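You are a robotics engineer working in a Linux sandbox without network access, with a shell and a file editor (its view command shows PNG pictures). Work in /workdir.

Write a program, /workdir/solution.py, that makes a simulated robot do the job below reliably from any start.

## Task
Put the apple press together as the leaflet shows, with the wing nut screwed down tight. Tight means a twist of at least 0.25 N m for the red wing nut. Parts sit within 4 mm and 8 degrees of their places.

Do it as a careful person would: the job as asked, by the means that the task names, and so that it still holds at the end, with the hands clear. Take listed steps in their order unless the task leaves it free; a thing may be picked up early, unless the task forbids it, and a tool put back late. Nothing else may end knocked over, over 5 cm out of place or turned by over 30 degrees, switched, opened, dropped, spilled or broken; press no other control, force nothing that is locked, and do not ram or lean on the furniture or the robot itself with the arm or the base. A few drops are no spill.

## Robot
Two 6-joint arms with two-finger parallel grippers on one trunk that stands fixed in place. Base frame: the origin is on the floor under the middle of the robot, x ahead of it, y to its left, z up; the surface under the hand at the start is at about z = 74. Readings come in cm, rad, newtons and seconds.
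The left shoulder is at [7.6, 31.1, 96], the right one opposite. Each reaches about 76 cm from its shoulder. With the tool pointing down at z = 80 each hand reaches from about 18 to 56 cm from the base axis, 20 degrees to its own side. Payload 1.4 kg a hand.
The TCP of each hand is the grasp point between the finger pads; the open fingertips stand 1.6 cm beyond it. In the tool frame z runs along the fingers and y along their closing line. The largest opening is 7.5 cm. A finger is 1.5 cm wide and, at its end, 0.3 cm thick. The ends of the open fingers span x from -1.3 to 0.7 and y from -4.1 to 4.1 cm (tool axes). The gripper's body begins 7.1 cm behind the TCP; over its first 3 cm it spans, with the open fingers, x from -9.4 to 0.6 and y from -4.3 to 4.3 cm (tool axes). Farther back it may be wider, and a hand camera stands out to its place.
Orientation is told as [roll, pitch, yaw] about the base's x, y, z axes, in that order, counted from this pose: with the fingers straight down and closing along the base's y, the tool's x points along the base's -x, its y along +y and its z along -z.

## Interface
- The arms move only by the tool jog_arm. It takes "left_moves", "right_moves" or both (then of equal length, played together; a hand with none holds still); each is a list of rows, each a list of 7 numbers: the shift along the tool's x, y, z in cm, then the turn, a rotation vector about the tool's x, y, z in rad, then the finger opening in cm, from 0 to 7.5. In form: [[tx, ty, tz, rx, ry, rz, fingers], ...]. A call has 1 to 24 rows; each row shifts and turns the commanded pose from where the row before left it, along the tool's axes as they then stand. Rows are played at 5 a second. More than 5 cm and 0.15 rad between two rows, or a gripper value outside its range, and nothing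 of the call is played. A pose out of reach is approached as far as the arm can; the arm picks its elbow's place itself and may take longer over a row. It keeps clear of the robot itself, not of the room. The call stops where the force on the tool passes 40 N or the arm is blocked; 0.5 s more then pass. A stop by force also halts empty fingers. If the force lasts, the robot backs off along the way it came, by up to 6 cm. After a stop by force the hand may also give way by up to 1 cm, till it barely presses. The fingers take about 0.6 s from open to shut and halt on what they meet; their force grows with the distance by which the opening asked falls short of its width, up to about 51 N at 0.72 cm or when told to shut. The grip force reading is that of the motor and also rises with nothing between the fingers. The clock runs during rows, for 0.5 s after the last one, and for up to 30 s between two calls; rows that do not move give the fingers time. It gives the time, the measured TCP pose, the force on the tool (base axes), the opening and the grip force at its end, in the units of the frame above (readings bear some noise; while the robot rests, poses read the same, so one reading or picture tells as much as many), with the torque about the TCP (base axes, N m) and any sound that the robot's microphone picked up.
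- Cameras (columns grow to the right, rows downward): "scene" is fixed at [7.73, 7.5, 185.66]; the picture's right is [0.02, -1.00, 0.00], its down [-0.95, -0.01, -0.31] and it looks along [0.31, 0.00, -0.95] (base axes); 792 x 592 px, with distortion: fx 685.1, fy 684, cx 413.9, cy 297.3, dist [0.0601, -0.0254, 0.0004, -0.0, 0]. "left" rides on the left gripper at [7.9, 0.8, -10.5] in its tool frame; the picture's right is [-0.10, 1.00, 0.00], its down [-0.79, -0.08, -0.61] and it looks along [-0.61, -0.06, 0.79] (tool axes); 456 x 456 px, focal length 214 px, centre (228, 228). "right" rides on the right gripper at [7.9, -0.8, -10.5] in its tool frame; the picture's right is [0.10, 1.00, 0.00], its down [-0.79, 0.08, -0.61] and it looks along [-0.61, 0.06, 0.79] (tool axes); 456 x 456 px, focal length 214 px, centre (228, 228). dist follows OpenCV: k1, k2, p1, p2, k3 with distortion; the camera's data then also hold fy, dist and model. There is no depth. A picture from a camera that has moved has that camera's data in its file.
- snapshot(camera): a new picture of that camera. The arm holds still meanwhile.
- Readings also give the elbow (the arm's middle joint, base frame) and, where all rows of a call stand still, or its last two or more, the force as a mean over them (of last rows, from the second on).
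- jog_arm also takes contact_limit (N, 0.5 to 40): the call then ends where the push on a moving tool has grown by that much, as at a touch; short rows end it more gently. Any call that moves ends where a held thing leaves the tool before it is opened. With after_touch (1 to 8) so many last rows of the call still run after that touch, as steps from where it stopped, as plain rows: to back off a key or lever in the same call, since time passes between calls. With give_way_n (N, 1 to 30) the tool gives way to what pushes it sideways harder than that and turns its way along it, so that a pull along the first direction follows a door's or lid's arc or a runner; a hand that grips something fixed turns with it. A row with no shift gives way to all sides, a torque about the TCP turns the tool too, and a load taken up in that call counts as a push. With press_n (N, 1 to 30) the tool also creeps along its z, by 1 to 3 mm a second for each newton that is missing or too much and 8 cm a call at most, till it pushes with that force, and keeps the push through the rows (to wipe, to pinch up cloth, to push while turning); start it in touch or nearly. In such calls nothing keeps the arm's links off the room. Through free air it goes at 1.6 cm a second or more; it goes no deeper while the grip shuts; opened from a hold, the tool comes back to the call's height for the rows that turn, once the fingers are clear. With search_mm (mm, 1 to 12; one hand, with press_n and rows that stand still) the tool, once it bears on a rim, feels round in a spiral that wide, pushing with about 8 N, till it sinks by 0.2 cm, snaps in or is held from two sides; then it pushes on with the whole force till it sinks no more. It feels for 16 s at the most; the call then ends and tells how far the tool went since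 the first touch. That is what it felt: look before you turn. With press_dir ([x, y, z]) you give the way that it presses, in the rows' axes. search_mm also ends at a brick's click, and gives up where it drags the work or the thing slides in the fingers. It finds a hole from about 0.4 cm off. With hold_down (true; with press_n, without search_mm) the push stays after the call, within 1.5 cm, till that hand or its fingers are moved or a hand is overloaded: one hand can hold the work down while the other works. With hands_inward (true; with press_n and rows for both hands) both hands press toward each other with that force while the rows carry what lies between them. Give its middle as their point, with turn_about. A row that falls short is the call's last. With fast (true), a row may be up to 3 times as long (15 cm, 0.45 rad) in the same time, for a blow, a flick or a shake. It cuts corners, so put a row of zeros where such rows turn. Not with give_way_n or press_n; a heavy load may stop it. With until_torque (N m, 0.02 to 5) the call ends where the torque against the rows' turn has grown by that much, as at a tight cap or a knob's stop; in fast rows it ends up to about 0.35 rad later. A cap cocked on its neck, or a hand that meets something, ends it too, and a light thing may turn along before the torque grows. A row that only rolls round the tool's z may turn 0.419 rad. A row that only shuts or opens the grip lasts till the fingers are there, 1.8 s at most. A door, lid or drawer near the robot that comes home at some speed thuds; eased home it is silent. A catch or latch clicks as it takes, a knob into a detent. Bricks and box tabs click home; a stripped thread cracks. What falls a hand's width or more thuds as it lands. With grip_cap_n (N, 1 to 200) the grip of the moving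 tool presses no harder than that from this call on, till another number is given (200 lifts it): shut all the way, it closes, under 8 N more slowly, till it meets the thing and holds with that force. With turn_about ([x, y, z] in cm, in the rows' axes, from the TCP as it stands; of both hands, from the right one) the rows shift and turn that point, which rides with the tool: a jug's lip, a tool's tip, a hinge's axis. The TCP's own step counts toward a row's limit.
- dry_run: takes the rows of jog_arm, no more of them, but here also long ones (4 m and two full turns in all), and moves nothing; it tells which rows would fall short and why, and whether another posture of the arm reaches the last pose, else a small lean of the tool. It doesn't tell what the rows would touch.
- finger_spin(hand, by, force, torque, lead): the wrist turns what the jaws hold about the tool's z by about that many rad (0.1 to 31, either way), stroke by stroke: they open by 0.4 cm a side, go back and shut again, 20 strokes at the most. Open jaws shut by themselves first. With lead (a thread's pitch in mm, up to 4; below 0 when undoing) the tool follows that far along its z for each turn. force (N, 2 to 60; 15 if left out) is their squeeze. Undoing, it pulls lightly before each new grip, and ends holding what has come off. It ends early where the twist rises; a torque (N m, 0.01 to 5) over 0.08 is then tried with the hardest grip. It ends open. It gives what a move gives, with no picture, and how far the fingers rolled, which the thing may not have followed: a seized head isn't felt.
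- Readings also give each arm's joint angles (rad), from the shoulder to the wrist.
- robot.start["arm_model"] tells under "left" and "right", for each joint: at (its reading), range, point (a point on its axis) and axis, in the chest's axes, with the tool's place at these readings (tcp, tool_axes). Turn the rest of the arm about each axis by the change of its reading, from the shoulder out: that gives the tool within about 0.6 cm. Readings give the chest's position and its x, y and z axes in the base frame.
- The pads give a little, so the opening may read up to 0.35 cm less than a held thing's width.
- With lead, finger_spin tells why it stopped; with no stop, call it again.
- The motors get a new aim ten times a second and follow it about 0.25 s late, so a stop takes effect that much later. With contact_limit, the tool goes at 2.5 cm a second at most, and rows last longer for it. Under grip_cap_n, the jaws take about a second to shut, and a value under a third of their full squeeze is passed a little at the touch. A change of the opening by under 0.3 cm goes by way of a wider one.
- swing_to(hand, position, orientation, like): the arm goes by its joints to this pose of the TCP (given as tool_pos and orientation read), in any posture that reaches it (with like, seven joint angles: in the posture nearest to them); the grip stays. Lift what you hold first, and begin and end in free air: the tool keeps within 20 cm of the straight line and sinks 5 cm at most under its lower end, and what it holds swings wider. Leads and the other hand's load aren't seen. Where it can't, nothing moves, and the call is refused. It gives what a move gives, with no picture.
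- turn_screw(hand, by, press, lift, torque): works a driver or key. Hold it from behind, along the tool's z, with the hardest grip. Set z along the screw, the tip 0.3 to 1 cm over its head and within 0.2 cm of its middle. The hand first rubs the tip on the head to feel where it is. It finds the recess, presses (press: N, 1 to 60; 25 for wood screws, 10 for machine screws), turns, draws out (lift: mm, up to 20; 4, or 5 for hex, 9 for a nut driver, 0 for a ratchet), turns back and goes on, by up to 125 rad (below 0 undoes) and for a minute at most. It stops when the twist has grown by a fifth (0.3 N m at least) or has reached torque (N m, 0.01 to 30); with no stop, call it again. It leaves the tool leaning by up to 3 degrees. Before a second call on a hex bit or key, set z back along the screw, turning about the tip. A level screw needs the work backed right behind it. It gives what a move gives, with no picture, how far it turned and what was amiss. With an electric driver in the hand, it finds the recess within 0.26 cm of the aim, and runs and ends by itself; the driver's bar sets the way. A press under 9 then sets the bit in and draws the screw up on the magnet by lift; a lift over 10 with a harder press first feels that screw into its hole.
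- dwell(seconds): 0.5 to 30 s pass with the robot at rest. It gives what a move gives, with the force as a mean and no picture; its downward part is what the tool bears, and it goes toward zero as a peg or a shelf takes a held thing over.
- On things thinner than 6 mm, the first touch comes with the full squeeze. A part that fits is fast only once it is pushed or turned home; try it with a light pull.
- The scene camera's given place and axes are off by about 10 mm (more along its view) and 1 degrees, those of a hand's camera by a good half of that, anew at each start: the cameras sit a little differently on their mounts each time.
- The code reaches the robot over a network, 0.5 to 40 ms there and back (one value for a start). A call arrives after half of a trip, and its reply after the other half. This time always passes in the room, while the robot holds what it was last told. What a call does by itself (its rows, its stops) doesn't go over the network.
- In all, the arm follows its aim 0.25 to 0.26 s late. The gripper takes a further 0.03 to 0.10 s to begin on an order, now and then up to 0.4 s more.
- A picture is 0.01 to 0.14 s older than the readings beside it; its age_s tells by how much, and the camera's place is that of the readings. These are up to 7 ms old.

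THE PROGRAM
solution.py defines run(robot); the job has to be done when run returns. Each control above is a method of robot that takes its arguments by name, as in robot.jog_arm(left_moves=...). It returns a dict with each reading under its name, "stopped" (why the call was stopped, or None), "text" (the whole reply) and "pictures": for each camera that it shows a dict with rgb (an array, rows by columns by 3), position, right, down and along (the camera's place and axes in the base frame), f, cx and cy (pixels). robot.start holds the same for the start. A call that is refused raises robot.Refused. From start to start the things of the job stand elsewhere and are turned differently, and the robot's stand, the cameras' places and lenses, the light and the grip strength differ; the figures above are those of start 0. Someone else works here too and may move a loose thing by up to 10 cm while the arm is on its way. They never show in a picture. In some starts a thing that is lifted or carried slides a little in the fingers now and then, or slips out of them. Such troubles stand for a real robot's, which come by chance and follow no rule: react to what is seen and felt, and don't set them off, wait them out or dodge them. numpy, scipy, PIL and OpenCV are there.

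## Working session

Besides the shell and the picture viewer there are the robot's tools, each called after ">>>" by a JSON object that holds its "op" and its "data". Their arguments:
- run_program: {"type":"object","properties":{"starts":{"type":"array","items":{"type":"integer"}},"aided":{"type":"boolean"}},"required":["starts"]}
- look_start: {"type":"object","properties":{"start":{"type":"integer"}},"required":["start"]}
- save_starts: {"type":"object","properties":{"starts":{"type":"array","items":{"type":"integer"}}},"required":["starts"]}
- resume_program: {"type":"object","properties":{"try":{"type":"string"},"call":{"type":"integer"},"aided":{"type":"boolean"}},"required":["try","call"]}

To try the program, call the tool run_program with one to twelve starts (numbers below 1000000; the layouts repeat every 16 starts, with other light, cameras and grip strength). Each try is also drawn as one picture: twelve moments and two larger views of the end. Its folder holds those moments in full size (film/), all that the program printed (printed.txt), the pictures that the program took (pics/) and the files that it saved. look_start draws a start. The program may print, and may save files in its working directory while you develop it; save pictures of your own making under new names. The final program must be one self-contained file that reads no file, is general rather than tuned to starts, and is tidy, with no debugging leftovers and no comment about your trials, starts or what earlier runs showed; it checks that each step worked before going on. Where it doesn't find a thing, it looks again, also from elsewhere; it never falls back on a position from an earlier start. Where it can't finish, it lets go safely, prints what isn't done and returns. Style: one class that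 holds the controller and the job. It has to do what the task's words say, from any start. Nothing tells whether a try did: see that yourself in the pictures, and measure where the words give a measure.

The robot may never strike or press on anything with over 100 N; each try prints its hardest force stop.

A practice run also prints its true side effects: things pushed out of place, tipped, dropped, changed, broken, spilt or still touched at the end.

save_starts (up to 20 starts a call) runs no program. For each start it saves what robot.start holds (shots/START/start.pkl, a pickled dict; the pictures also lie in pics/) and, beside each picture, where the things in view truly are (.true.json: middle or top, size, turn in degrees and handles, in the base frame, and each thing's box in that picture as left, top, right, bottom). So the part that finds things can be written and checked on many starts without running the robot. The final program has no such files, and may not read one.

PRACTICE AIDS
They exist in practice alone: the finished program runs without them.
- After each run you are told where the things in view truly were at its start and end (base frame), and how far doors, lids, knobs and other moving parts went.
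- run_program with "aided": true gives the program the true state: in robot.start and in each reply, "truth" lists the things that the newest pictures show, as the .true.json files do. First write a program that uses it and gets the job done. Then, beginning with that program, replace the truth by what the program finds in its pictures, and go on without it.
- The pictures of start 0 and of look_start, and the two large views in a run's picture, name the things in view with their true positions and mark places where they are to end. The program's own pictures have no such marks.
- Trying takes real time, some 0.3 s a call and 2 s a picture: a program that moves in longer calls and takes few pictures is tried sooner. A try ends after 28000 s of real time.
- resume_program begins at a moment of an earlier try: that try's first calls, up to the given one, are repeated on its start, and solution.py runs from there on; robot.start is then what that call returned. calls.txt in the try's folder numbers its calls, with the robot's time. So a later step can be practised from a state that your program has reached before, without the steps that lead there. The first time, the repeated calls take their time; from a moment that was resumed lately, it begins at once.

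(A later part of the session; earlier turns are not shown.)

```bash
cd /workdir && cat src/c_job.py
```

```text
# ---------------------------------------------------------------- grips

FURNITURE = [box(pose((55, 0, TABLE - 5)), (45, 70, 5)), box(pose((3, 0, 86.3)), (12, 41, 3)),
             *(tube(pose((6, 30 * side, 0)), 5.7, 89, 101) for side in SIDE.values())]


def grip(point, heading, tilt, width, cost=0.0, pad=0.0):
    """A way to hold a part: the tool's pose on it, with the pads `pad` beyond the TCP on the point."""
    frame = tool(point, heading, tilt * DEG) @ pose((0, 0, -pad))
    return SimpleNamespace(frame=frame, width=width, cost=cost + ((min(tilt, 75) - 25) / 25) ** 2)


def low_grips(point, heading, width):
    """Grips from the side, for a part that has fallen over."""
    return [grip(point, heading, tilt, width, 10 * pad - 4, pad) for tilt in range(45, 141, 10) for pad in (0.6, 1.3, 1.6)]


GRIPS = {
    "stave": [grip((0, 0, 4.3), 0, tilt, 2.8, 0.5) for tilt in range(10, 76, 5)]
             + [grip((0, -back, 4.3), np.pi / 2, tilt, 1.2, back) for tilt in range(10, 76, 5) for back in (0, 0.5)],
    "hoop": [grip((0, side * 5.9, 1.25), 0, tilt, 2.4, pad=0.7) for tilt in range(5, 56, 5) for side in (1, -1)],
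    "plate": [grip((0, 0, 3.2), 0, tilt, 4.0, pad=0.7) for tilt in range(10, 66, 5)],
    "spacer": [grip((0, 0, 2.3), 0, tilt, 5.2, pad=0.7) for tilt in range(10, 66, 5)],
    "collar": [grip((0, 0, 0.95), 0, tilt, 3.6, pad=1.1) for tilt in range(10, 61, 5)],
    "nut": [grip((0, 0, 1.3), askew * DEG, tilt, 2.5, abs(askew) / 5, 0.7)
            for tilt in range(10, 61, 5) for askew in (0, -15, 15)],
}
LOW_GRIPS = {
    "stave": [hold for z in (3.8, 1.0) for hold in low_grips((0, 0, z), 0, 2.8) + low_grips((0, 0, z), np.pi / 2, 1.2)],
    "hoop": [grip((6.0, 0, 1.25), np.pi / 2 + askew, tilt, 2.4, 2, 0.7) for tilt in (-30, -15, 0) for askew in (0, np.pi)],
    "plate": low_grips((0, 0, 3.2), 0, 4.0),
    "spacer": low_grips((0, 0, 2.0), 0, 5.2),
    "collar": low_grips((0, 0, 0.7), 0, 3.6),
    "nut": low_grips((0, 0, 2.1), np.pi / 2, 5.95) + low_grips((0, 0, 1.0), 0, 2.5),
}
STROKE_GRIPS = [grip((0, 0, 1.3), 0, tilt, 2.5, pad=0.7) for tilt in range(20, 71, 5)]
# Offsets, backward and sideways, at which a part is tried in turn.
TRIES = 0.14 * np.array([(0, 0), (0, 0), (0, 0), (1, 0), (-1, 0), (0, 0), (2, 0), (-2, 0), (0, 1), (0, -1), (3, 0), (-3, 0)])
# How much of the tool's error each step of a descent takes back: in free air, and once the part is guided.
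FREELY, GUIDED = np.full(6, 0.6), 0.2 * np.array([1, 1, 0, 1, 1, 1])
FIRST_TURN, TIGHT = 30 * DEG, 0.45
SLACK = 1.3  # by how much the fingers open wider than a part that they go for
NO_WAY, DEAD_END, RELAY = SimpleNamespace(cost=np.inf), 1000.0, 18.0


def strain(hand, frame, rise, room):
    """The cost of working at a pose and `rise` above it, with so much room round the hand."""
    comfort = ease(hand, frame)
    comfort = comfort if comfort < 0 else min(comfort, ease(hand, shifted(frame, rise * UP)))
    if comfort < 0:
        return np.inf
    room = room() if callable(room) else room
    twist = 1 - frame[:3, 1] @ turn(2, bearing(hand, frame[:3, 3]))[:, 1]
    squeeze = 8 * np.maximum(0, 0.8 - room) ** 2 + 150 * np.maximum(0, 0.1 - room)
    return np.where(room > -0.25, 4 * max(0, 1 - comfort) ** 2 + squeeze + 0.3 * twist, np.inf)


def room_at(frame, opening, solids):
    return gap(placed(frame, hand_balls(opening)), solids, 1.0)


# ---------------------------------------------------------------- controller and job

# What is calibrated on the way: the base's place, the scene camera's mount and, for each arm, the joints'
# zeros, their sag, the shoulder's place and the camera's mount.
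ERRORS = {"base": slice(0, 3), "scene": slice(3, 9), "left": slice(9, 27), "right": slice(27, 45)}
DEVIATIONS = np.repeat([2.0, 0.1, 1.0, 0.015] + 2 * [0.03, 0.0003, 0.25, 0.45, 0.01], [2, 1, 3, 3] + 2 * [6, 3, 3, 3, 3])
UNMODELLED = spread(0.08, 0.003)


class ApplePress:
    """Calibrates the arms on the press's base, finds the parts and puts them together."""

    def __init__(self, robot):
        self.robot, self.reading = robot, robot.start
        self.random = np.random.default_rng(0)
        self.aim = {hand: self.read(hand) for hand in HANDS}
        self.aim_known = dict.fromkeys(HANDS, False)
        self.opening = dict.fromkeys(HANDS, OPEN)
        self.mount = {hand: inverse(self.read(hand)) @ view_of(robot.start["pictures"][hand]).given for hand in HANDS}
        self.errors, self.doubt, self.sightings = np.zeros(len(DEVIATIONS)), np.diag(DEVIATIONS**2), []
        self.first_base, self.tabletop = HERE, None
        self.things = [SimpleNamespace(kind=kind, frame=None, last=None, taken=None, slot=None, place=None, hand=None)
                       for kind in [*FIXTURES, *(target.kind for target in PLACES)]]
        self.base, self.leaflet, self.rack = self.things[:3]
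        self.parts = self.things[3:]
        self.hoop, self.nut = self.parts[len(SOCKETS)], self.parts[-1]
        for stave, slot in zip(self.parts, RACK_PLACES):
            stave.slot = slot
        self.misses, self.tight = Counter(), False

    # ------------------------------------------------------------ where the hands and things are

    def read(self, hand):
        rotation = Rotation.from_euler("xyz", self.reading[hand + "_orientation"]).as_matrix()
        return pose(self.reading[hand + "_tool_pos"], rotation @ np.diag([-1.0, 1.0, -1.0]))

    def corrected(self, hand, frame, errors=None):
        """The true pose of the tool for a pose as it is read."""
        own = (self.errors if errors is None else errors)[ERRORS[hand]]
        q = joints(hand, frame)[0]
        levers = (carry(frame, (-3, 0, -10)) - chain(hand, q)[1][:3]) @ turn(2, q[0])[:, 0] - [35, 20, 8]
        return shifted(forward(hand, q + own[:6] + np.r_[0, own[6:9] * levers, 0, 0]), own[9:12])

    def as_read(self, hand, frame):
        """The pose that is read when the tool truly is at the given one."""
        guess = frame
        for _ in range(4):
            guess = guess @ inverse(self.corrected(hand, guess)) @ frame
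        return guess

    def where(self, hand):
        return self.corrected(hand, self.read(hand))

    def width(self, hand):
        return float(self.reading[hand + "_gripper_width"])

    def pose_of(self, thing):
        return self.where(thing.hand) @ thing.in_hand if thing.hand else thing.frame

    def solids(self, *without):
        """The things as solids, as far as it is known where they are."""
        return [solid for thing in self.things if thing.frame is not None and all(thing is not other for other in without)
                for solid in put(self.pose_of(thing), SOLIDS[thing.kind])]

    def arm(self, hand):
        """An arm as it stands in a camera's way."""
        return arm_solids(hand, self.where(hand)) + hand_screens(self.where(hand), self.width(hand))

    def load(self, hand):
        return [thing for thing in self.parts if thing.hand == hand]

    def obstacles(self, hand):
        other = self.where(OTHER[hand])
        return FURNITURE + self.solids(*self.load(hand)) + arm_solids(OTHER[hand], other) + put(other, [FINGERS])

    def balls(self, hand):
        """Balls on the hand and on what it holds, in the tool frame."""
        load = [placed(thing.in_hand, SKINS[thing.kind]) for thing in self.load(hand)]
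        return np.vstack([hand_balls(max(self.width(hand), self.opening[hand]))] + load)

    def racked(self):
        return [thing for thing in self.parts if thing.slot is not None]

    def loose(self, kind):
        return [thing for thing in self.parts if thing.kind == kind and thing.place is None]

    def open_places(self):
        """The numbers of the places that may be filled next."""
        free = sorted(set(range(len(PLACES))) - {thing.place for thing in self.parts})
        return [number for number in free if number < len(SOCKETS)] or free[:1]

    def note(self, thing, frame):
        """Notes where a thing is; None where it is lost."""
        if thing.frame is not None:
            thing.last = self.pose_of(thing)[:3, 3]
        thing.frame, thing.hand, thing.place = frame, None, None
        if thing is self.rack:
            for stave in self.racked():
                stave.frame = None if frame is None else frame @ stave.slot

    def judge(self, thing):
        """Tells, and notes, whether a part sits in one of the places that are next."""
        for number in self.open_places():
            target = PLACES[number]
            off = carry(inverse(self.base.frame @ target.frame), thing.frame[:3, 3])
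            low, high = (NUT_SEAT - NUT_START - 0.2, 0.1) if thing is self.nut else (-0.5, 0.4)
            if target.kind == thing.kind and np.hypot(*off[:2]) < target.play and low < off[2] < high \
                    and lean_of(thing.frame) < 0.1:
                thing.place = number
                if thing.kind not in ("hoop", "nut"):
                    thing.frame = self.base.frame @ target.frame
        return thing.place is not None

    # ------------------------------------------------------------ moving

    def play(self, hand, frames, **options):
        """Takes the commanded pose through the frames, one to a row. Tells whether it got to the last."""
        for first in range(0, len(frames), 24):
            part = frames[first:first + 24]
            rows = [[*map(float, steps(inverse(before) @ after)), float(self.opening[hand])]
                    for before, after in zip([self.aim[hand]] + part, part)]
            self.reading = self.robot.jog_arm(**{hand + "_moves": rows}, **options)
            lost = [thing for thing in self.load(hand)
                    if self.width(hand) < thing.width - 0.5 or "left the tool" in self.reading["text"]]
            for thing in lost:
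                self.note(thing, None)
            if lost or self.reading["stopped"] or "out of reach" in self.reading["text"]:
                self.aim[hand], self.aim_known[hand] = self.read(hand), False
                return False
            self.aim[hand] = part[-1]
        return True

    def glide(self, hand, nudge, pace=1.0, **options):
        """Moves the commanded pose along a straight line, by `pace` cm to a row."""
        count = int(max(np.linalg.norm(nudge[:3]) / pace, np.linalg.norm(nudge[3:]) / min(0.05 * pace, 0.12))) + 1
        frames = [nudged(self.aim[hand], np.asarray(nudge) * k / count) for k in range(1, count + 1)]
        return self.play(hand, frames + frames[-1:], **options)

    def steer(self, hand, frame, gain=1.0, pace=1.0, **options):
        """Moves the commanded pose by what separates the tool from a true pose."""
        return self.glide(hand, gain * nudge_between(self.read(hand), self.as_read(hand, frame)), pace, **options)

    def rise(self, hand, height, pace=1.0, **options):
        return self.steer(hand, shifted(self.where(hand), height * UP), 1.0, pace, **options)

    def anchor(self, hand):
        """Gives the arm its commanded pose outright, as a stop leaves it unknown."""
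        frame = self.aim[hand]
        angles = Rotation.from_matrix(frame[:3, :3] @ np.diag([-1.0, 1.0, -1.0])).as_euler("xyz")
        try:
            self.reading = self.robot.swing_to(hand=hand, position=frame[:3, 3].tolist(), orientation=angles.tolist())
            self.aim_known[hand] = True
        except self.robot.Refused:
            self.aim[hand] = self.read(hand)

    def travel(self, hand, frame):
        """Goes through free air to a true pose, keeping low with a load. Tells whether it got there."""
        if not self.aim_known[hand]:
            self.anchor(hand)
        corners = route(hand, self.corrected(hand, self.aim[hand]), frame, self.balls(hand), self.obstacles(hand),
                        0.15 * len(self.load(hand)), self.random)
        if corners is None:
            return False
        frames = paced([self.aim[hand]] + [self.as_read(hand, corner) for corner in corners[1:]])
        return self.play(hand, frames + frames[-1:])

    def fingers(self, hand, opening):
        self.opening[hand] = float(np.clip(opening, 0, OPEN))
        self.play(hand, 3 * [self.aim[hand]])

    def park(self, hand):
        frame = tool((24, 47 * SIDE[hand], 104), 0.7 * SIDE[hand], 15 * DEG)
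        for _ in range(3):
            if np.linalg.norm(nudge_between(self.where(hand), frame)) < 3 or self.travel(hand, frame):
                return
            self.rise(hand, 3.0, contact_limit=15)

    # ------------------------------------------------------------ seeing

    def camera(self, view, errors):
        """The true pose of the camera that took a picture."""
        own = errors[ERRORS[view.name]]
        if view.name == "scene":
            return view.given @ small(own)
        mount = self.mount[view.name]
        return self.corrected(view.name, view.given @ inverse(mount), errors) @ mount @ small(own[12:])

    def picture(self, name):
        view = view_of(self.robot.snapshot(camera=name)["pictures"][name])
        view.name = name
        view.frame = self.camera(view, self.errors)
        return view

    def tool_in(self, view):
        return self.corrected(view.name, view.given @ inverse(self.mount[view.name]))

    def screens(self, view, *without):
        """What may stand in the way of a camera that has just taken a picture."""
        own = [] if view.name == "scene" else hand_screens(self.tool_in(view), self.width(view.name))
        return self.solids(*without) + own + [solid for hand in HANDS if hand != view.name for solid in self.arm(hand)]

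    def base_at(self, errors):
        x, y, yaw = errors[ERRORS["base"]]
        return nudged(self.first_base, np.array([x, y, 0, 0, 0, yaw]))

    def misfit(self, view, seen, errors, frame=None):
        """The nudge from the base, or from a fixed frame, to where the camera has seen it."""
        return nudge_between(self.base_at(errors) if frame is None else frame, self.camera(view, errors) @ seen)

    def slope(self, view, seen, frame=None):
        slope, here = np.zeros((6, len(self.errors))), self.misfit(view, seen, self.errors, frame)
        for k in np.r_[ERRORS["base"], ERRORS[view.name]]:
            errors = self.errors + 1e-3 * DEVIATIONS * (np.arange(len(self.errors)) == k)
            slope[:, k] = (self.misfit(view, seen, errors, frame) - here) / (1e-3 * DEVIATIONS[k])
        return slope

    def blur(self, view, frame):
        """How far off a fixed frame may show in a picture, as a covariance."""
        slope = self.slope(view, inverse(view.frame) @ frame, frame)
        return slope @ self.doubt @ slope.T + UNMODELLED

    def learn(self, view, found):
        """Brings the calibration in line with one more sighting of the base."""
        seen = inverse(view.frame) @ found.frame
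        self.sightings.append((SimpleNamespace(name=view.name, given=view.given), seen, self.slope(view, seen),
                               np.linalg.inv(found.doubt + UNMODELLED)))
        for attempt in range(5):
            firmness, pull = np.diag(DEVIATIONS**-2), -self.errors / DEVIATIONS**2
            for old, old_seen, slope, weight in self.sightings:
                misfit = self.misfit(old, old_seen, self.errors)
                weight = weight / (1 + (misfit @ weight @ misfit / 25 if attempt > 1 else 0))
                firmness, pull = firmness + slope.T @ weight @ slope, pull - slope.T @ weight @ misfit
            self.doubt = np.linalg.inv(firmness)
            self.errors = self.errors + self.doubt @ pull
        self.base.frame, view.frame = self.base_at(self.errors), self.camera(view, self.errors)

    def see_base(self, view, pressing=False):
        """The base's pose as a picture has it, or None. Pressing bends the arm, so nothing is learnt then."""
        slope = self.slope(view, inverse(view.frame) @ self.base.frame)
        found = fit(view, self.base.frame, base_shape, slope @ self.doubt @ slope.T + (12 if pressing else 2) * UNMODELLED,
                    self.screens(view, self.base))
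        if found.share < 0.5 or found.count < 50:
            return None
        seen = inverse(view.frame) @ found.frame
        if not pressing and found.share > 0.55:
            self.learn(view, found)
        return view.frame @ seen

    def shape(self, thing):
        if thing is self.rack:
            return shape_of([RACK_SOLID] + [box(stave.slot, STAVE) for stave in self.racked()], 0.6)
        return base_shape if thing is self.base else shape_of(SOLIDS[thing.kind], 0.9 if thing is self.leaflet else 0.3)

    def fit_thing(self, view, thing, frame, doubt):
        screens = self.screens(view, thing, *(self.racked() if thing is self.rack else []))
        found = fit(view, frame, self.shape(thing), doubt + self.blur(view, frame), screens)
        found.good = found.share > {"rack": 0.43, "leaflet": 0.6}.get(thing.kind, 0.52) and found.count > 25
        return found

    def eye(self, hand, frame):
        return carry(frame, self.mount[hand][:3, 3])

    def vantages(self, hand, target, reach):
        """Free poses from which a hand's camera has the target in view below its fingers."""
        obstacles, things, balls, found = self.obstacles(hand), FURNITURE + self.solids(), self.balls(hand), []
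        for _ in range(1500):
            frame = tool((0, 0, 0), bearing(hand, target) + self.random.uniform(-1, 1), self.random.uniform(5, 55) * DEG)
            sight = (frame @ self.mount[hand])[:3, :3] @ [self.random.uniform(-0.2, 0.2), -0.36, 0.93]
            frame = shifted(frame, target - self.random.uniform(*reach) * sight - self.eye(hand, frame))
            if ease(hand, frame) > 0.6 and gap(arm_balls(hand, frame, balls), obstacles, 5) > 4 \
                    and not hidden(things, self.eye(hand, frame), (target - 3 * sight)[None])[0]:
                found.append(frame)
            if len(found) == 40:
                break
        return found

    def viewpoints(self, hand, target, reach, count):
        """Some vantages with postures that are unlike each other."""
        found = self.vantages(hand, target, reach)
        postures = np.array([joints(hand, frame)[0] for frame in found]).reshape(-1, 6)
        apart, chosen = np.linalg.norm(postures - postures.sum(0) / max(len(found), 1), axis=1), []
        for _ in range(min(count, len(found))):
            best = apart.argmax() if chosen else apart.argmin()
            chosen.append(found[best])
            fresh = np.linalg.norm(postures - postures[best], axis=1)
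            apart = np.minimum(apart, fresh) if len(chosen) > 1 else fresh
        return chosen

    def looks(self, target, reach, count):
        """Yields pictures of a target by the hands' cameras, the nearer hand's first."""
        for hand in sorted(HANDS, key=lambda hand: -SIDE[hand] * target[1]):
            self.park(OTHER[hand])
            self.fingers(hand, OPEN)
            for frame in self.viewpoints(hand, target, reach, count):
                self.park(OTHER[hand])
                if self.travel(hand, frame):
                    yield self.picture(hand)

    def outlooks(self, near=None):
        """Yields pictures of the table: the scene camera's, then the hands' of a point near by and of all the rest."""
        for hand in HANDS:
            self.park(hand)
        yield self.picture("scene")
        for x, y in ([] if near is None else [near[:2]]) + [(48, 22), (48, -22), (36, 0), (64, 22), (64, -22), (62, 0)]:
            yield from self.looks(np.array([x, y, RING_TOP]), (30, 42), 1)

    # ------------------------------------------------------------ finding

    def find(self, view, thing):
        """Looks all over a picture for a thing that stands on the table."""
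        screens = self.screens(view, thing, *(self.racked() if thing is self.rack else []))
        height = RING_TOP if thing is self.base else TABLE
        turns = HALF_TURNS if thing is self.rack and len(self.racked()) < len(SOCKETS) else [HERE]
        spots = [leaflet_spot(view, self.base.frame)] if thing is self.leaflet \
            else candidates(colour_map(view, thing.kind, screens), thing.kind)
        fits = [self.fit_thing(view, thing, upright(*spot[:2, 3], height, yaw_of(spot)) @ turned,
                               spread((0.6, 0.6, 0.05), (0.003, 0.003, 0.1))) for spot in spots for turned in turns]
        found = max([found for found in fits if found.good], key=lambda found: found.merit, default=None)
        if found:
            self.note(thing, on_table(view, found.frame, height))

    def survey(self, needed, welcome=()):
        """Looks round till the base and the needed things are found standing; finds others on the way."""
        for view in self.outlooks():
            if self.base.frame is None:
                self.find(view, self.base)
                if self.base.frame is None:
                    continue
                self.first_base = self.base.frame
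            self.see_base(view)
            for thing in [*needed, *welcome]:
                if thing.frame is None:
                    self.find(view, thing)
            if all(thing.frame is not None for thing in needed):
                return
        for thing in self.things[:len(FIXTURES)]:
            if thing.frame is None:
                raise RuntimeError(f"the {thing.kind} is nowhere to be seen")

    def count_in(self, tally, view, thing):
        alike = self.solids(*([] if thing is self.hoop else [self.base, self.hoop]))
        view.screens = self.screens(view, thing)
        vote(tally, view, thing.kind, view.screens, alike, self.tabletop)

    def recognise(self, thing, tally, spot, views):
        """The pose near a spot in which a part has its colour and fits the edges of two pictures or more, or None."""
        best, usual = (0.0, None), [self.base.frame @ PLACES[number].frame for number in self.open_places()
                                    if PLACES[number].kind == thing.kind] + [thing.taken]
        usual = [frame for frame in usual if frame is not None and distance(SOLIDS[thing.kind][0], carry(inverse(frame), [spot])) < 3]
        for frame in usual + guesses(tally, thing.kind, spot, self.random):
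            doubt, fits = spread(0.45, 0.12), []
            for view in 2 * views[::-1]:
                found = fit(view, frame, self.shape(thing), doubt + UNMODELLED, view.screens)
                if found.count > 25:
                    frame, doubt = found.frame, 4 * found.doubt + spread(0.12, 0.01)
                fits.append(found)
                if found.count > 25 and found.share < 0.4:
                    break
            else:
                fits = [found for found in fits[len(views):] if found.count > 25 and found.share > 0.5]
                votes = votes_for(tally, thing.kind, frame[:3, :3], frame[:3, 3])
                merit = sum(found.merit for found in fits) + 0.1 * votes
                best = (merit, frame) if len(fits) > 1 and votes > 0 and merit > best[0] else best
        return best[1]

    def inspect(self, thing, tally, spot):
        """Looks closely at a spot from several sides. Tells whether the part is there, and notes how it lies."""
        views = []
        for view in self.looks(spot, (18, 25), 3):
            self.count_in(tally, view, thing)
            views.append(view)
            nearest, votes = likeliest(tally, spot, 8)
            if votes < 0.15:
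                break
            frame = self.recognise(thing, tally, nearest, views[-3:]) if len(views) > 1 else None
            if frame is not None:
                frame = frame @ FLIPS.get(thing.kind, HERE) if frame[2, 2] < 0 else frame
                level = upright(*frame[:3, 3], yaw_of(frame)) if lean_of(frame) < 0.1 else frame
                over = placed(level, SKINS[thing.kind])[:, 2].min() - TABLE
                self.note(thing, shifted(level, -over * UP) if over < 0.4 else frame)
                return True
        return False

    def hunt(self, thing):
        """Looks for a lost part, however it may lie: wherever the pictures agree on its colour, and where it last was."""
        last = self.base.frame[:3, 3] if thing.last is None else thing.last
        tally, tried = new_tally(FURNITURE[:1] + self.solids()), []
        for view in self.outlooks(last):
            self.count_in(tally, view, thing)
            for _ in range(2):
                spot, votes = likeliest(tally, last, np.inf, tried)
                if votes > 0.3:
                    tried.append(spot)
                    if self.inspect(thing, tally, spot):
                        self.judge(thing)
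                        return
        raise RuntimeError(f"a {thing.kind} is nowhere to be seen")

    def calibrate(self, hand):
        seen = 0
        self.park(OTHER[hand])
        for frame in self.viewpoints(hand, self.base.frame[:3, 3], (19, 30), 12):
            if seen < 6 and self.travel(hand, frame):
                seen += self.see_base(self.picture(hand)) is not None
        self.park(hand)
        if seen < 3:
            raise RuntimeError(f"the {hand} hand can't make out the base")

    def begin(self):
        """Finds the things and calibrates both arms."""
        for hand in HANDS:
            here = self.read(hand)
            if here[2, 3] < 98:
                self.steer(hand, tool((*here[:2, 3], 99), 0, 15 * DEG), pace=2.5)
        fixtures, others = [self.leaflet, self.rack], self.parts[len(SOCKETS):]
        self.survey(fixtures, others)
        for hand in HANDS[::-1]:
            self.calibrate(hand)
        view = self.picture("scene")
        self.see_base(view)
        for thing in fixtures + others:
            self.note(thing, None)
        for thing in fixtures + others:
            self.find(view, thing)
        if any(thing.frame is None for thing in self.things):
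            self.survey(fixtures + others)
        outlines = np.vstack([skin(solid)[:, :2] for solid in self.solids(self.leaflet)])
        self.tabletop = cv2.convexHull(outlines.astype(np.float32))
        self.recover()
```

```bash
cd /workdir && cat src/d_job.py src/z_run.py
```

```text
    # ------------------------------------------------------------ picking up and setting down

    def best_pick(self, hand, thing, hold, rest=None):
        """The cost of taking a part with a grip, where it is or from a rest, and the turn of its frame that suits."""
        rest = thing.frame if rest is None else rest
        flips = [HERE] + [FLIPS[kind] for kind in FLIPS if kind == thing.kind and lean_of(rest) > 0.5]
        obstacles, best = FURNITURE + self.solids(thing), (np.inf, HERE)
        for flip, turned in product(flips, TURNS[thing.kind]):
            frame = rest @ flip @ turned @ hold.frame
            cost = strain(hand, frame, 3.5, lambda: room_at(frame, hold.width + SLACK - 0.1, obstacles))
            best = (float(cost), flip @ turned) if cost < best[0] else best
        return best[0] + 3 * self.misses[hand, hold.frame.tobytes()], best[1]

    def pick(self, way):
        """Takes a part with a grip. Tells whether the hand has it."""
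        hand, thing, hold = way.hand, way.thing, way.hold
        turned = self.best_pick(hand, thing, hold)[1]
        self.park(OTHER[hand])
        self.fingers(hand, hold.width + SLACK)
        if not self.travel(hand, shifted(thing.frame @ turned @ hold.frame, 3.6 * UP)):
            return False
        target = self.rack if thing.slot is not None else thing
        doubt = spread((0.5, 0.5, 0.1), (0.004, 0.004, 0.04)) if lean_of(thing.frame) < 0.001 else spread(0.3, 0.04)
        for _ in range(3):
            before = thing.frame
            found = self.fit_thing(self.picture(hand), target, target.frame, doubt)
            self.note(target, found.frame if found.good else None)
            if not found.good:
                return False
            goal = thing.frame @ turned @ hold.frame
            self.steer(hand, shifted(goal, 2.9 * UP))
            if np.linalg.norm(thing.frame[:3, 3] - before[:3, 3]) < 1.0:
                break
        if self.steer(hand, goal, 1.0, 0.6, contact_limit=15):
            self.steer(hand, goal, 0.7)
            self.fingers(hand, 0)
        if not -0.45 < self.width(hand) - hold.width < 0.3:
            self.fingers(hand, hold.width + SLACK)
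            self.rise(hand, 3.5)
            return False
        off = steps(inverse(self.where(hand)) @ goal) * [1, 0, 1, 0, 1, 0]
        thing.in_hand = thing.gripped = small(off) @ inverse(hold.frame)
        thing.hand, thing.slot, thing.width, thing.taken = hand, None, self.width(hand), thing.frame
        thing.slid = thing.checked = False
        return self.rise(hand, 3.0, 0.5)

    def shows(self, hand, thing, frame):
        """Whether nothing hides a held part from its hand's camera when it is at a pose."""
        eye = self.eye(hand, frame @ inverse(thing.in_hand))
        return hidden(self.solids(thing), eye, placed(frame, SKINS[thing.kind])[:, :3]).mean() < 0.02

    def see_load(self, view, thing):
        """Fits a held part in its hand's picture, as it was gripped or slid. False if it is in view but doesn't fit."""
        hand, screens, best = self.tool_in(view), self.screens(view, thing), None
        frame, axes = hand @ thing.gripped, turn(2, yaw_of(hand))
        plain = thing.kind == "hoop" or thing.kind == "stave" and not thing.checked and self.shows(view.name, thing, frame)
        for handicap, shift, lean in ((0, (0.3, 0.1, 0.3), 0.03) if plain else (0, (0.1, 0.08, 0.07), 0.01),
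                                      (0.12, (0.45, 0.1, 0.45), (0.05, 0.1, 0.02)),
                                      (0.2, (0.8, 0.1, 0.8), (0.08, 0.3, 0.03))):
            found = fit(view, frame, self.shape(thing), spread(shift, lean, axes, hand[:3, 3] - frame[:3, 3]), screens)
            if not handicap and found.count < 25:
                return True
            found.merit, found.slid = found.merit - handicap, handicap > 0
            best = found if best is None or found.merit > best.merit else best
            if best.share > (0.42 if thing.checked else 0.8):
                break
        if best.share > 0.42:
            thing.in_hand, thing.slid = inverse(hand) @ best.frame, best.slid
            thing.gripped = thing.in_hand if best.slid or plain else thing.gripped
        return best.share > 0.42

    def cross_check(self, thing):
        """Has the other hand's camera look at a held part from the side, as its own can hardly tell how far off it is."""
        def aspect(frame):
            eye = self.eye(other, frame)
            return (1 - hidden(screens, eye, points).mean()) * np.linalg.norm(np.cross(unit(middle - eye), ray))

        hand, other, held = self.where(thing.hand), OTHER[thing.hand], self.pose_of(thing)
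        points, screens = placed(held, SKINS[thing.kind])[:, :3], self.solids(thing) + self.arm(thing.hand)
        middle = points.mean(0)
        ray = unit(middle - self.eye(thing.hand, hand))
        across = unit(np.cross(UP, ray))
        doubt = spread((0.5, 0.05, 0.1), (0.01, 0.04, 0.01), np.c_[ray, across, np.cross(ray, across)], middle - held[:3, 3])
        self.fingers(other, OPEN)
        for frame in sorted(self.vantages(other, middle, (15, 23)), key=aspect, reverse=True)[:3]:
            if self.travel(other, frame):
                view = self.picture(other)
                self.see_base(view)
                found = self.fit_thing(view, thing, self.pose_of(thing), doubt)
                if found.good:
                    step = found.frame[:3, 3] - self.pose_of(thing)[:3, 3] + (found.frame - self.pose_of(thing))[:3, :3] @ carry(inverse(held), middle)
                    thing.in_hand = thing.gripped = inverse(self.where(thing.hand)) @ shifted(found.frame, (step @ ray) * ray - step)
                    thing.checked = True
                    break
        self.park(other)

    def lower(self, thing, goal, height, stride, gain, give=0.85):
        """Lowers a held part to a height over its goal, drawing it toward the goal's axis.

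        Tells whether it got there without staying behind its orders by more than `give`.
        """
        def above(level):
            return self.as_read(hand, shifted(goal, level * UP) @ inverse(thing.in_hand))

        hand = thing.hand
        if not hand:
            return False
        ordered = self.pose_of(thing)[2, 3] - goal[2, 3]
        while ordered > height + 0.03:
            step = np.clip(0.45 * (ordered - height), 0.12, stride) if gain is FREELY else stride
            following = max(height, ordered - step)
            nudge = nudge_between(above(ordered), above(following)) + gain * nudge_between(self.read(hand), above(ordered))
            ordered = following
            if not self.glide(hand, nudge, 0.25) or self.pose_of(thing)[2, 3] - goal[2, 3] - ordered > give:
                return False
        return True

    def let_go(self, thing, frame, rise):
        hand = thing.hand
        self.note(thing, frame)
        self.fingers(hand, self.width(hand) + 0.9)
        self.rise(hand, rise, 0.7)

    def best_rest(self, hand, thing, hold, then=None):
        """The best free spot to leave a part on that is held like this: standing, about to, or else lying.

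        `then` is the hand and the grip that are to take it from there.
        """
        obstacles, best = FURNITURE + self.solids(thing), NO_WAY
        balls, heading = SKINS[thing.kind], np.arctan2(-hold.frame[0, 1], hold.frame[1, 1])
        spots = [np.array([x, y, TABLE + 1.0, 0]) for x, y in GRID[::10, ::10].reshape(-1, 2)
                 if cv2.pointPolygonTest(self.tabletop, (x, y), True) > 2.5]
        spots.sort(key=lambda spot: np.hypot(spot[0] - 6, spot[1] - (0 if then else 30 * SIDE[hand])))
        size = np.linalg.norm(np.ptp(balls, axis=0)) / 2
        spots = [spot for spot in spots if gap(spot[None], obstacles[len(FURNITURE):], 20.0) > min(size, 7.2) + 1.0]
        leans = {0: 0.0, 90: 40.0} if thing.kind == "stave" else {0: 0.0, 15: 2.0, 30: 6.0, 90: 40.0}
        for (rank, spot), lean, askew in product(enumerate(spots[:16]), leans, (0, 0.5, -0.5, 1.0, -1.0)):
            price = leans[lean] + 0.2 * rank + abs(askew)
            if price < best.cost:
                attitude = turn(2, bearing(hand, spot) + askew) @ turn(1, lean * DEG) @ turn(2, -heading)
                rest = pose((*spot[:2], TABLE - (balls[:, :3] @ attitude[2]).min()), attitude)
                frame = rest @ hold.frame
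                cost = price + strain(hand, frame, 3.5, lambda: room_at(frame, hold.width + 0.9, obstacles))
                cost += self.best_pick(then.hand, thing, then.hold, rest)[0] if then and cost < best.cost else 0
                best = SimpleNamespace(cost=cost, frame=rest) if cost < best.cost else best
        return best

    def set_down(self, thing, then=None):
        """Leaves a held part on the table. Tells whether it was put there."""
        hand = thing.hand
        rest = self.best_rest(hand, thing, SimpleNamespace(frame=inverse(thing.in_hand), width=thing.width), then)
        if rest is NO_WAY or not self.travel(hand, shifted(rest.frame, 3.0 * UP) @ inverse(thing.in_hand)):
            return False
        self.see_load(self.picture(hand), thing)
        self.steer(hand, shifted(rest.frame, 1.6 * UP) @ inverse(thing.in_hand))
        self.lower(thing, rest.frame, 0.5, 0.5, FREELY)
        self.lower(thing, rest.frame, -0.5, 0.35, GUIDED)
        if not thing.hand:
            return False
        self.let_go(thing, rest.frame if lean_of(rest.frame) < 0.001 else None, 3.5)
        return True

    def plan_move(self, thing, then=None):
        """The best way to take up a part that lies awkwardly, so that it can be left handier."""
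        best = NO_WAY
        for hand, hold in product(HANDS, GRIPS[thing.kind] + LOW_GRIPS[thing.kind]):
            cost = self.best_pick(hand, thing, hold)[0] + hold.cost
            cost += self.best_rest(hand, thing, hold, then).cost if cost < best.cost else 0
            best = SimpleNamespace(cost=cost, thing=thing, hand=hand, hold=hold, then=then) if cost < best.cost else best
        return best

    # ------------------------------------------------------------ putting in

    def plan_part(self, thing, number):
        """The best hand and grip to bring a round part to its place, how it is turned there and how early it is let go."""
        target, best = PLACES[number], NO_WAY
        obstacles, is_nut = FURNITURE + self.solids(thing), thing is self.nut
        lowest = 0.25 if thing.kind == "hoop" else 0.0
        levels = np.linspace(max(target.mouth - 1.3, lowest), lowest, int(target.mouth) + 1)
        for hand, hold in product(HANDS, GRIPS[thing.kind]):
            price, taken = self.best_pick(hand, thing, hold)
            for turned in ALL_TURNS[::3] if price + hold.cost < best.cost else []:
                seat = self.base.frame @ target.frame @ turned
                if min(ease(hand, shifted(seat @ hold.frame, (target.mouth + 1.3) * UP)),
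                       ease(hand, seat @ upright(0, 0, 0, -FIRST_TURN * is_nut) @ hold.frame)) < 0:
                    continue
                swing = abs(wrap(yaw_of(seat) - yaw_of(thing.frame @ taken)))
                for level in levels:
                    frame = shifted(seat @ hold.frame, level * UP)
                    cost = strain(hand, frame, target.mouth + 1.3 - level, room_at(frame, hold.width + 0.8, obstacles))
                    if not np.isfinite(cost):
                        break
                    cost += price + hold.cost + 0.5 * level + 0.3 * swing
                    if cost < best.cost:
                        best = SimpleNamespace(cost=cost, thing=thing, hand=hand, hold=hold, place=number, turned=turned,
                                               early=level)
        return best

    def plan_stave(self, staves):
        """The best way to set one of the staves, with the cost of then filling the other sockets in their best order.

        A stave that the hand can't get from the rack is to be brought by the other. The camera should see its foot.
        """
        free, loose = self.open_places(), self.loose("stave")
        seated = [box(self.base.frame @ SOCKETS[number], STAVE) for number in free]
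        filled = (np.arange(1 << len(free))[:, None] >> np.arange(len(free))) & 1
        lasting, costs, ways = FURNITURE + self.solids(*loose), np.full(filled.shape, DEAD_END), []
        for hand, hold in product(HANDS, GRIPS["stave"] + LOW_GRIPS["stave"] * (staves[0].slot is None)):
            picks = {id(stave): self.best_pick(hand, stave, hold)[0] for stave in loose}
            stave = min(staves, key=lambda stave: picks[id(stave)] - 0.2 * SIDE[hand] * stave.frame[1, 3])
            relayed = stave.slot is not None and picks[id(stave)] > RELAY
            waiting = [box(other.frame, STAVE) for other in loose if other is not stave]
            usual = np.minimum(sorted(picks[id(other)] for other in self.racked() or loose)[:3], RELAY).mean()
            for k, turned, early in product(range(len(free)), HALF_TURNS, (0.0, 0.6)):
                frame = shifted(seated[k].frame @ turned @ hold.frame, early * UP)
                if ease(hand, frame) < 0:
                    continue
                balls, others = placed(frame, hand_balls(hold.width + 0.8)), filled & (np.arange(len(free)) != k)
                eye, foot = self.eye(hand, frame) + 2.5 * UP, carry(seated[k].frame, [(0, 0, -2), UP])
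                blind = others @ [hides(other, eye, foot).any() for other in seated] + hidden(lasting, eye, foot).any()
                price = hold.cost + (hand == "right") + 1.5 * early + 5 * (blind > 0)
                rooms = np.minimum(np.where(others, gaps(balls, seated, 1.0), 1.0).min(1), gap(balls, lasting, 1.0))
                costs[:, k] = np.minimum(costs[:, k], price + usual + strain(hand, frame, 2.8 - early, rooms))
                room = min(rooms[0], gap(np.vstack([balls, placed(seated[k].frame, SKINS["stave"])]), waiting, 1.0))
                cost = price[0] + (RELAY if relayed else picks[id(stave)]) + strain(hand, frame, 2.8 - early, room)
                ways.append(SimpleNamespace(cost=cost, thing=stave, hand=hand, hold=hold, place=free[k], turned=turned,
                                            early=early, relayed=relayed))
        to_go = np.zeros(len(filled))
        for state in range(len(filled) - 2, -1, -1):
            to_go[state] = min(costs[state, k] + to_go[state | 1 << k] for k in np.flatnonzero(1 - filled[state]))
        for way in ways:
            way.cost += to_go[1 << free.index(way.place)]
        for way in sorted((way for way in ways if np.isfinite(way.cost)), key=lambda way: way.cost)[:6]:
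            if way.relayed:
                near = max(staves, key=lambda stave: SIDE[way.hand] * stave.frame[1, 3])
                way = self.plan_move(near, way)
            if way is not NO_WAY:
                return way
        return NO_WAY

    def sight(self, way, pressing=False):
        """Looks at the held part and at the base. Gives the pose of the part's place, or None if the part is gone."""
        if not way.thing.hand:
            return None
        view = self.picture(way.hand)
        base = self.see_base(view, pressing)
        if not self.see_load(view, way.thing):
            return None
        return (self.base.frame if base is None else base) @ PLACES[way.place].frame @ way.turned

    def insert(self, way):
        """Starts the held part into its place, trying it a little to this side and that. Gives the place's pose, or None.

        A stave that its neighbours would hide is first looked at from higher up.
        """
        def over(height):
            return shifted(goal, (mouth + 1.3 + height) * UP) @ inverse(thing.in_hand)

        hand, thing, mouth = way.hand, way.thing, PLACES[way.place].mouth
        goal, depth = self.base.frame @ PLACES[way.place].frame @ way.turned, max(way.early, mouth - 1.7)
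        lookout = next((height for height in np.arange(0, 9 * (thing.kind == "stave"), 1.0) if ease(hand, over(height)) > 0
                        and self.shows(hand, thing, over(height) @ thing.in_hand)), 0)
        if not self.travel(hand, over(lookout)):
            return None
        for count, offset in enumerate(TRIES):
            goal = self.sight(way)
            if goal is not None and (thing.slid or count % 3 == 2):
                self.cross_check(thing)
                goal = self.sight(way)
            if goal is not None and lookout:
                for height in np.linspace(lookout, 0, int(lookout / 3) + 2):
                    self.steer(hand, over(height))
                goal = self.sight(way)
            if goal is None:
                break
            goal = shifted(goal, turn(2, yaw_of(self.where(hand))) @ np.r_[offset, 0])
            self.steer(hand, over(-0.2))
            self.lower(thing, goal, mouth + 0.2, 0.35, FREELY)
            if thing is self.nut:
                if self.thread_on(goal):
                    return goal
            elif self.lower(thing, goal, mouth - 0.75, 0.25, GUIDED, 0.45):
                self.lower(thing, goal, depth or -0.3, 0.35, GUIDED)
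                seen = self.sight(way, pressing=True)
                if seen is not None and self.pose_of(thing)[2, 3] - seen[2, 3] < (mouth + depth) / 2:
                    return seen
            self.rise(hand, max(over(lookout)[2, 3] - self.where(hand)[2, 3], 0) + 0.4)
        return None

    def centre(self, way, goal):
        """Brings the hoop, which has play on the staves, onto the axis of the press."""
        for _ in range(5):
            miss = (goal - self.pose_of(way.thing))[:2, 3]
            if np.linalg.norm(miss) < 0.07:
                return
            self.glide(way.hand, np.r_[miss, 0, 0, 0, 0], 0.25)
            goal = self.sight(way, pressing=True)
            if goal is None:
                return

    def slide_down(self, way, goal):
        """Lowers a part along the spindle, toward the hoop's middle. If it catches, it is drawn to other sides."""
        side = (self.hoop.frame - self.base.frame)[:3, 3] * [1, 1, 0] * (way.thing.kind == "plate")
        for count in range(7):
            if self.lower(way.thing, shifted(goal, side), way.early or -0.4, 0.8, GUIDED) or not way.thing.hand:
                return
            side = 0.3 * turn(2, 2.4 * count)[:, 0]
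            self.rise(way.hand, 1.5)
            self.steer(way.hand, shifted(self.where(way.hand), side + (goal - self.pose_of(way.thing))[:3, 3] * [1, 1, 0]))

    def seated(self, way, level):
        """Looks whether a part that was let go at a level over its place sits there, or has sunk out of sight."""
        thing, target, view = way.thing, PLACES[way.place], self.picture(way.hand)
        base = self.see_base(view)
        drift = HERE if base is None else base @ inverse(self.base.frame)
        fits = [self.fit_thing(view, thing, shifted(drift @ thing.frame, height * UP), spread((0.12, 0.12, 0.4), 0.02))
                for height in np.linspace(0, level, int(max(level, 0) + 1.6))]
        found = max(fits, key=lambda found: found.merit)
        if found.good:
            self.note(thing, inverse(drift) @ found.frame)
        elif fits[0].count > 40 and fits[0].share < 0.4 and target.mouth < 7:
            self.note(thing, None)
            return False
        return self.judge(thing)

    def install(self, way):
        """Brings a part to its place. Tells whether it then sits there."""
        thing = way.thing
        goal = self.insert(way) if self.pick(way) else None
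        if goal is not None and thing.kind == "hoop":
            self.centre(way, goal)
        elif goal is not None and thing.kind not in ("stave", "nut"):
            self.slide_down(way, goal)
        if goal is None or not thing.hand:
            return False
        seat = self.base.frame @ PLACES[way.place].frame
        level = self.pose_of(thing)[2, 3] - seat[2, 3]
        clear = 0 if thing.kind in ("stave", "hoop") else SPINDLE_TOP + 3.0 - self.where(way.hand)[2, 3]
        self.let_go(thing, upright(*seat[:3, 3], yaw_of(self.pose_of(thing))), max(3.3, clear))
        return self.judge(thing) if thing is self.nut else self.seated(way, level)

    # ------------------------------------------------------------ the wing nut

    def swivel(self, hand, angle, pace, **options):
        """Turns the hand about the spindle, by `pace` to a row."""
        start, axis = self.where(hand), self.base.frame
        arc = [self.as_read(hand, axis @ upright(0, 0, 0, part) @ inverse(axis) @ start)
               for part in np.linspace(0, angle, int(abs(angle) / pace) + 2)]
        return self.play(hand, [nudged(self.aim[hand], nudge_between(arc[0], frame)) for frame in arc[1:]], **options)

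    def thread_on(self, goal):
        """Turns the held nut on the spindle's tip under a light push. Tells whether it then stands a light pull."""
        def lead():
            return (self.aim[hand] - self.read(hand))[2, 3]

        hand = self.nut.hand
        if not hand:
            return False
        free = lead()
        self.lower(self.nut, goal, -0.5, 0.3, GUIDED)
        self.swivel(hand, -FIRST_TURN, 4 * DEG)
        before = self.read(hand)[2, 3]
        while self.glide(hand, np.r_[0.25 * UP, 0, 0, 0], 0.3) and self.read(hand)[2, 3] < before + 0.7:
            if lead() > free + 0.7:
                return self.glide(hand, np.r_[-0.7 * UP, 0, 0, 0], 0.3)
        return False

    def plan_strokes(self):
        """The hand, its grip and the heading from which it best turns the nut by a quarter."""
        def cost(hand, hold, heading):
            return hold.cost + sum(strain(hand, upright(*self.nut.frame[:2, 3], NUT_SEAT, heading - part * DEG)
                                          @ hold.frame, 1.2, 1.0) for part in (-8, 45, 96))

        return min(product(HANDS, STROKE_GRIPS, np.arange(-60, 150, 5) * DEG), key=lambda way: cost(*way))

    def see_nut(self, hand, doubt):
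        """Notes how the nut on the spindle is turned and how high it is. Tells whether it shows."""
        view = self.picture(hand)
        found = self.fit_thing(view, self.nut, self.nut.frame, spread((0.05, 0.05, 0.1), (0.003, 0.003, doubt)))
        if found.share > 0.42:
            self.nut.frame = upright(*found.frame[:3, 3], yaw_of(found.frame))
        return found.share > 0.42

    def stroke(self, hand, angle, twists):
        """Turns the gripped nut; once it bears, in small steps with the twist read at rest. Tells whether it is tight."""
        nut, before = self.nut, yaw_of(self.where(hand))
        running = np.median(twists or [0.1])
        pace = 7 * DEG if nut.frame[2, 3] > NUT_SEAT + 0.12 else 3 * DEG
        free = self.swivel(hand, -angle, pace, until_torque=0.3)
        twist = self.reading[hand + "_ft_torque"][2]
        if free and twist < running + 0.15:
            twists.append(twist)
        firm = 0
        for _ in range(0 if free else 60):
            if firm == 2 or wrap(before - yaw_of(self.where(hand))) > angle + 10 * DEG * firm:
                break
            self.swivel(hand, -2 * DEG, DEG)
            firm = firm + 1 if self.reading[hand + "_ft_torque"][2] > running + TIGHT else 0
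        turned = wrap(yaw_of(self.where(hand)) - before)
        nut.frame = nut.frame @ upright(0, 0, PITCH * turned / (2 * np.pi), turned)
        return firm == 2

    def screw_down(self):
        """Turns the nut down by quarters, holding it by hub and by wing tips in turn. Tells whether it is tight."""
        hand, hold, first = self.plan_strokes()
        self.park(OTHER[hand])
        self.fingers(hand, OPEN)
        nut, twists, unsure, tight, unseen = self.nut, [], False, False, 0
        if not self.travel(hand, shifted(upright(*nut.frame[:3, 3], first) @ hold.frame, 3.5 * UP)):
            return False
        for count in range(45):
            heading = first + 5 * DEG - (first + 5 * DEG - yaw_of(nut.frame)) % (np.pi / 2)
            frame = upright(*nut.frame[:3, 3], heading) @ hold.frame
            self.swivel(hand, wrap(yaw_of(frame) - yaw_of(self.where(hand))), 7 * DEG)
            self.steer(hand, frame, 0.8)
            by_hub = abs(wrap(heading - yaw_of(nut.frame), np.pi)) < 1
            if unsure or count % 4 < 2 and by_hub or nut.frame[2, 3] < NUT_SEAT + 0.03:
                unseen = 0 if self.see_nut(hand, 0.6 if unsure else 0.1) else unseen + 1
                unsure = abs(wrap(heading - yaw_of(nut.frame), np.pi / 2)) > 6 * DEG
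                if unseen == 4:
                    self.note(nut, None)
                    break
                if unsure:
                    continue
            self.fingers(hand, 0)
            unsure = abs(self.width(hand) - (2.5 if by_hub else 5.95)) > 0.2
            tight = not unsure and self.stroke(hand, heading - first + 91 * DEG, twists)
            self.fingers(hand, OPEN)
            if tight:
                break
        self.rise(hand, 4.0)
        if tight and nut.frame[2, 3] > NUT_SEAT + 0.3:
            raise RuntimeError("the nut bears too high on the spindle")
        return tight

    # ------------------------------------------------------------ the job

    def advance(self):
        """Takes the next step of the leaflet, or first makes its part handier. Tells whether that worked."""
        free = self.open_places()
        if not free:
            self.tight = self.screw_down()
            return self.tight
        kind = PLACES[free[0]].kind
        for things in [[thing] for thing in self.loose(kind) if thing.slot is None] + [self.racked()] * bool(self.racked()):
            way = self.plan_stave(things) if kind == "stave" else self.plan_part(things[0], free[0])
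            if way.cost >= DEAD_END and things[0].slot is None:
                way = self.plan_move(things[0])
            if np.isfinite(way.cost):
                worked = self.install(way) if hasattr(way, "place") else self.pick(way) and self.set_down(way.thing, way.then)
                self.misses[way.hand, way.hold.frame.tobytes()] += not worked
                return worked
        raise RuntimeError(f"neither hand can get at the {kind}")

    def recover(self):
        """Frees the hands and finds whatever is lost."""
        for thing in self.parts:
            for _ in range(3):
                if thing.hand and not self.set_down(thing) and thing.hand:
                    self.rise(thing.hand, 2.0, contact_limit=15)
            if thing.hand:
                raise RuntimeError(f"there is no way to set the {thing.kind} down")
        if self.rack.frame is None:
            self.survey([self.rack])
        for thing in self.parts:
            if thing.frame is None:
                self.hunt(thing)

    def build(self):
        self.begin()
        for _ in range(3 * len(PLACES)):
            self.advance()
            if self.tight:
                return
            self.recover()
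        raise RuntimeError("too many steps have gone wrong")

    def stand_clear(self):
        """Lowers whatever is held till it bears, lets it go and takes the hands away."""
        for hand in HANDS:
            for thing in self.load(hand):
                self.rise(hand, TABLE - 0.5 - placed(self.pose_of(thing), SKINS[thing.kind])[:, 2].min(), contact_limit=8)
                if thing.hand:
                    self.let_go(thing, self.pose_of(thing), 4.0)
            self.park(hand)

    def undone(self):
        missing = Counter(thing.kind for thing in self.parts if thing.place is None)
        return [f"{count} x {kind} not in place" for kind, count in missing.items()] + ["nut not tight"] * (not self.tight)


def run(robot):
    press = ApplePress(robot)
    try:
        press.build()
    except (RuntimeError, robot.Refused) as trouble:
        print(f"Stopped, as {trouble}. Not done: {', '.join(press.undone())}.")
    press.stand_clear()
```

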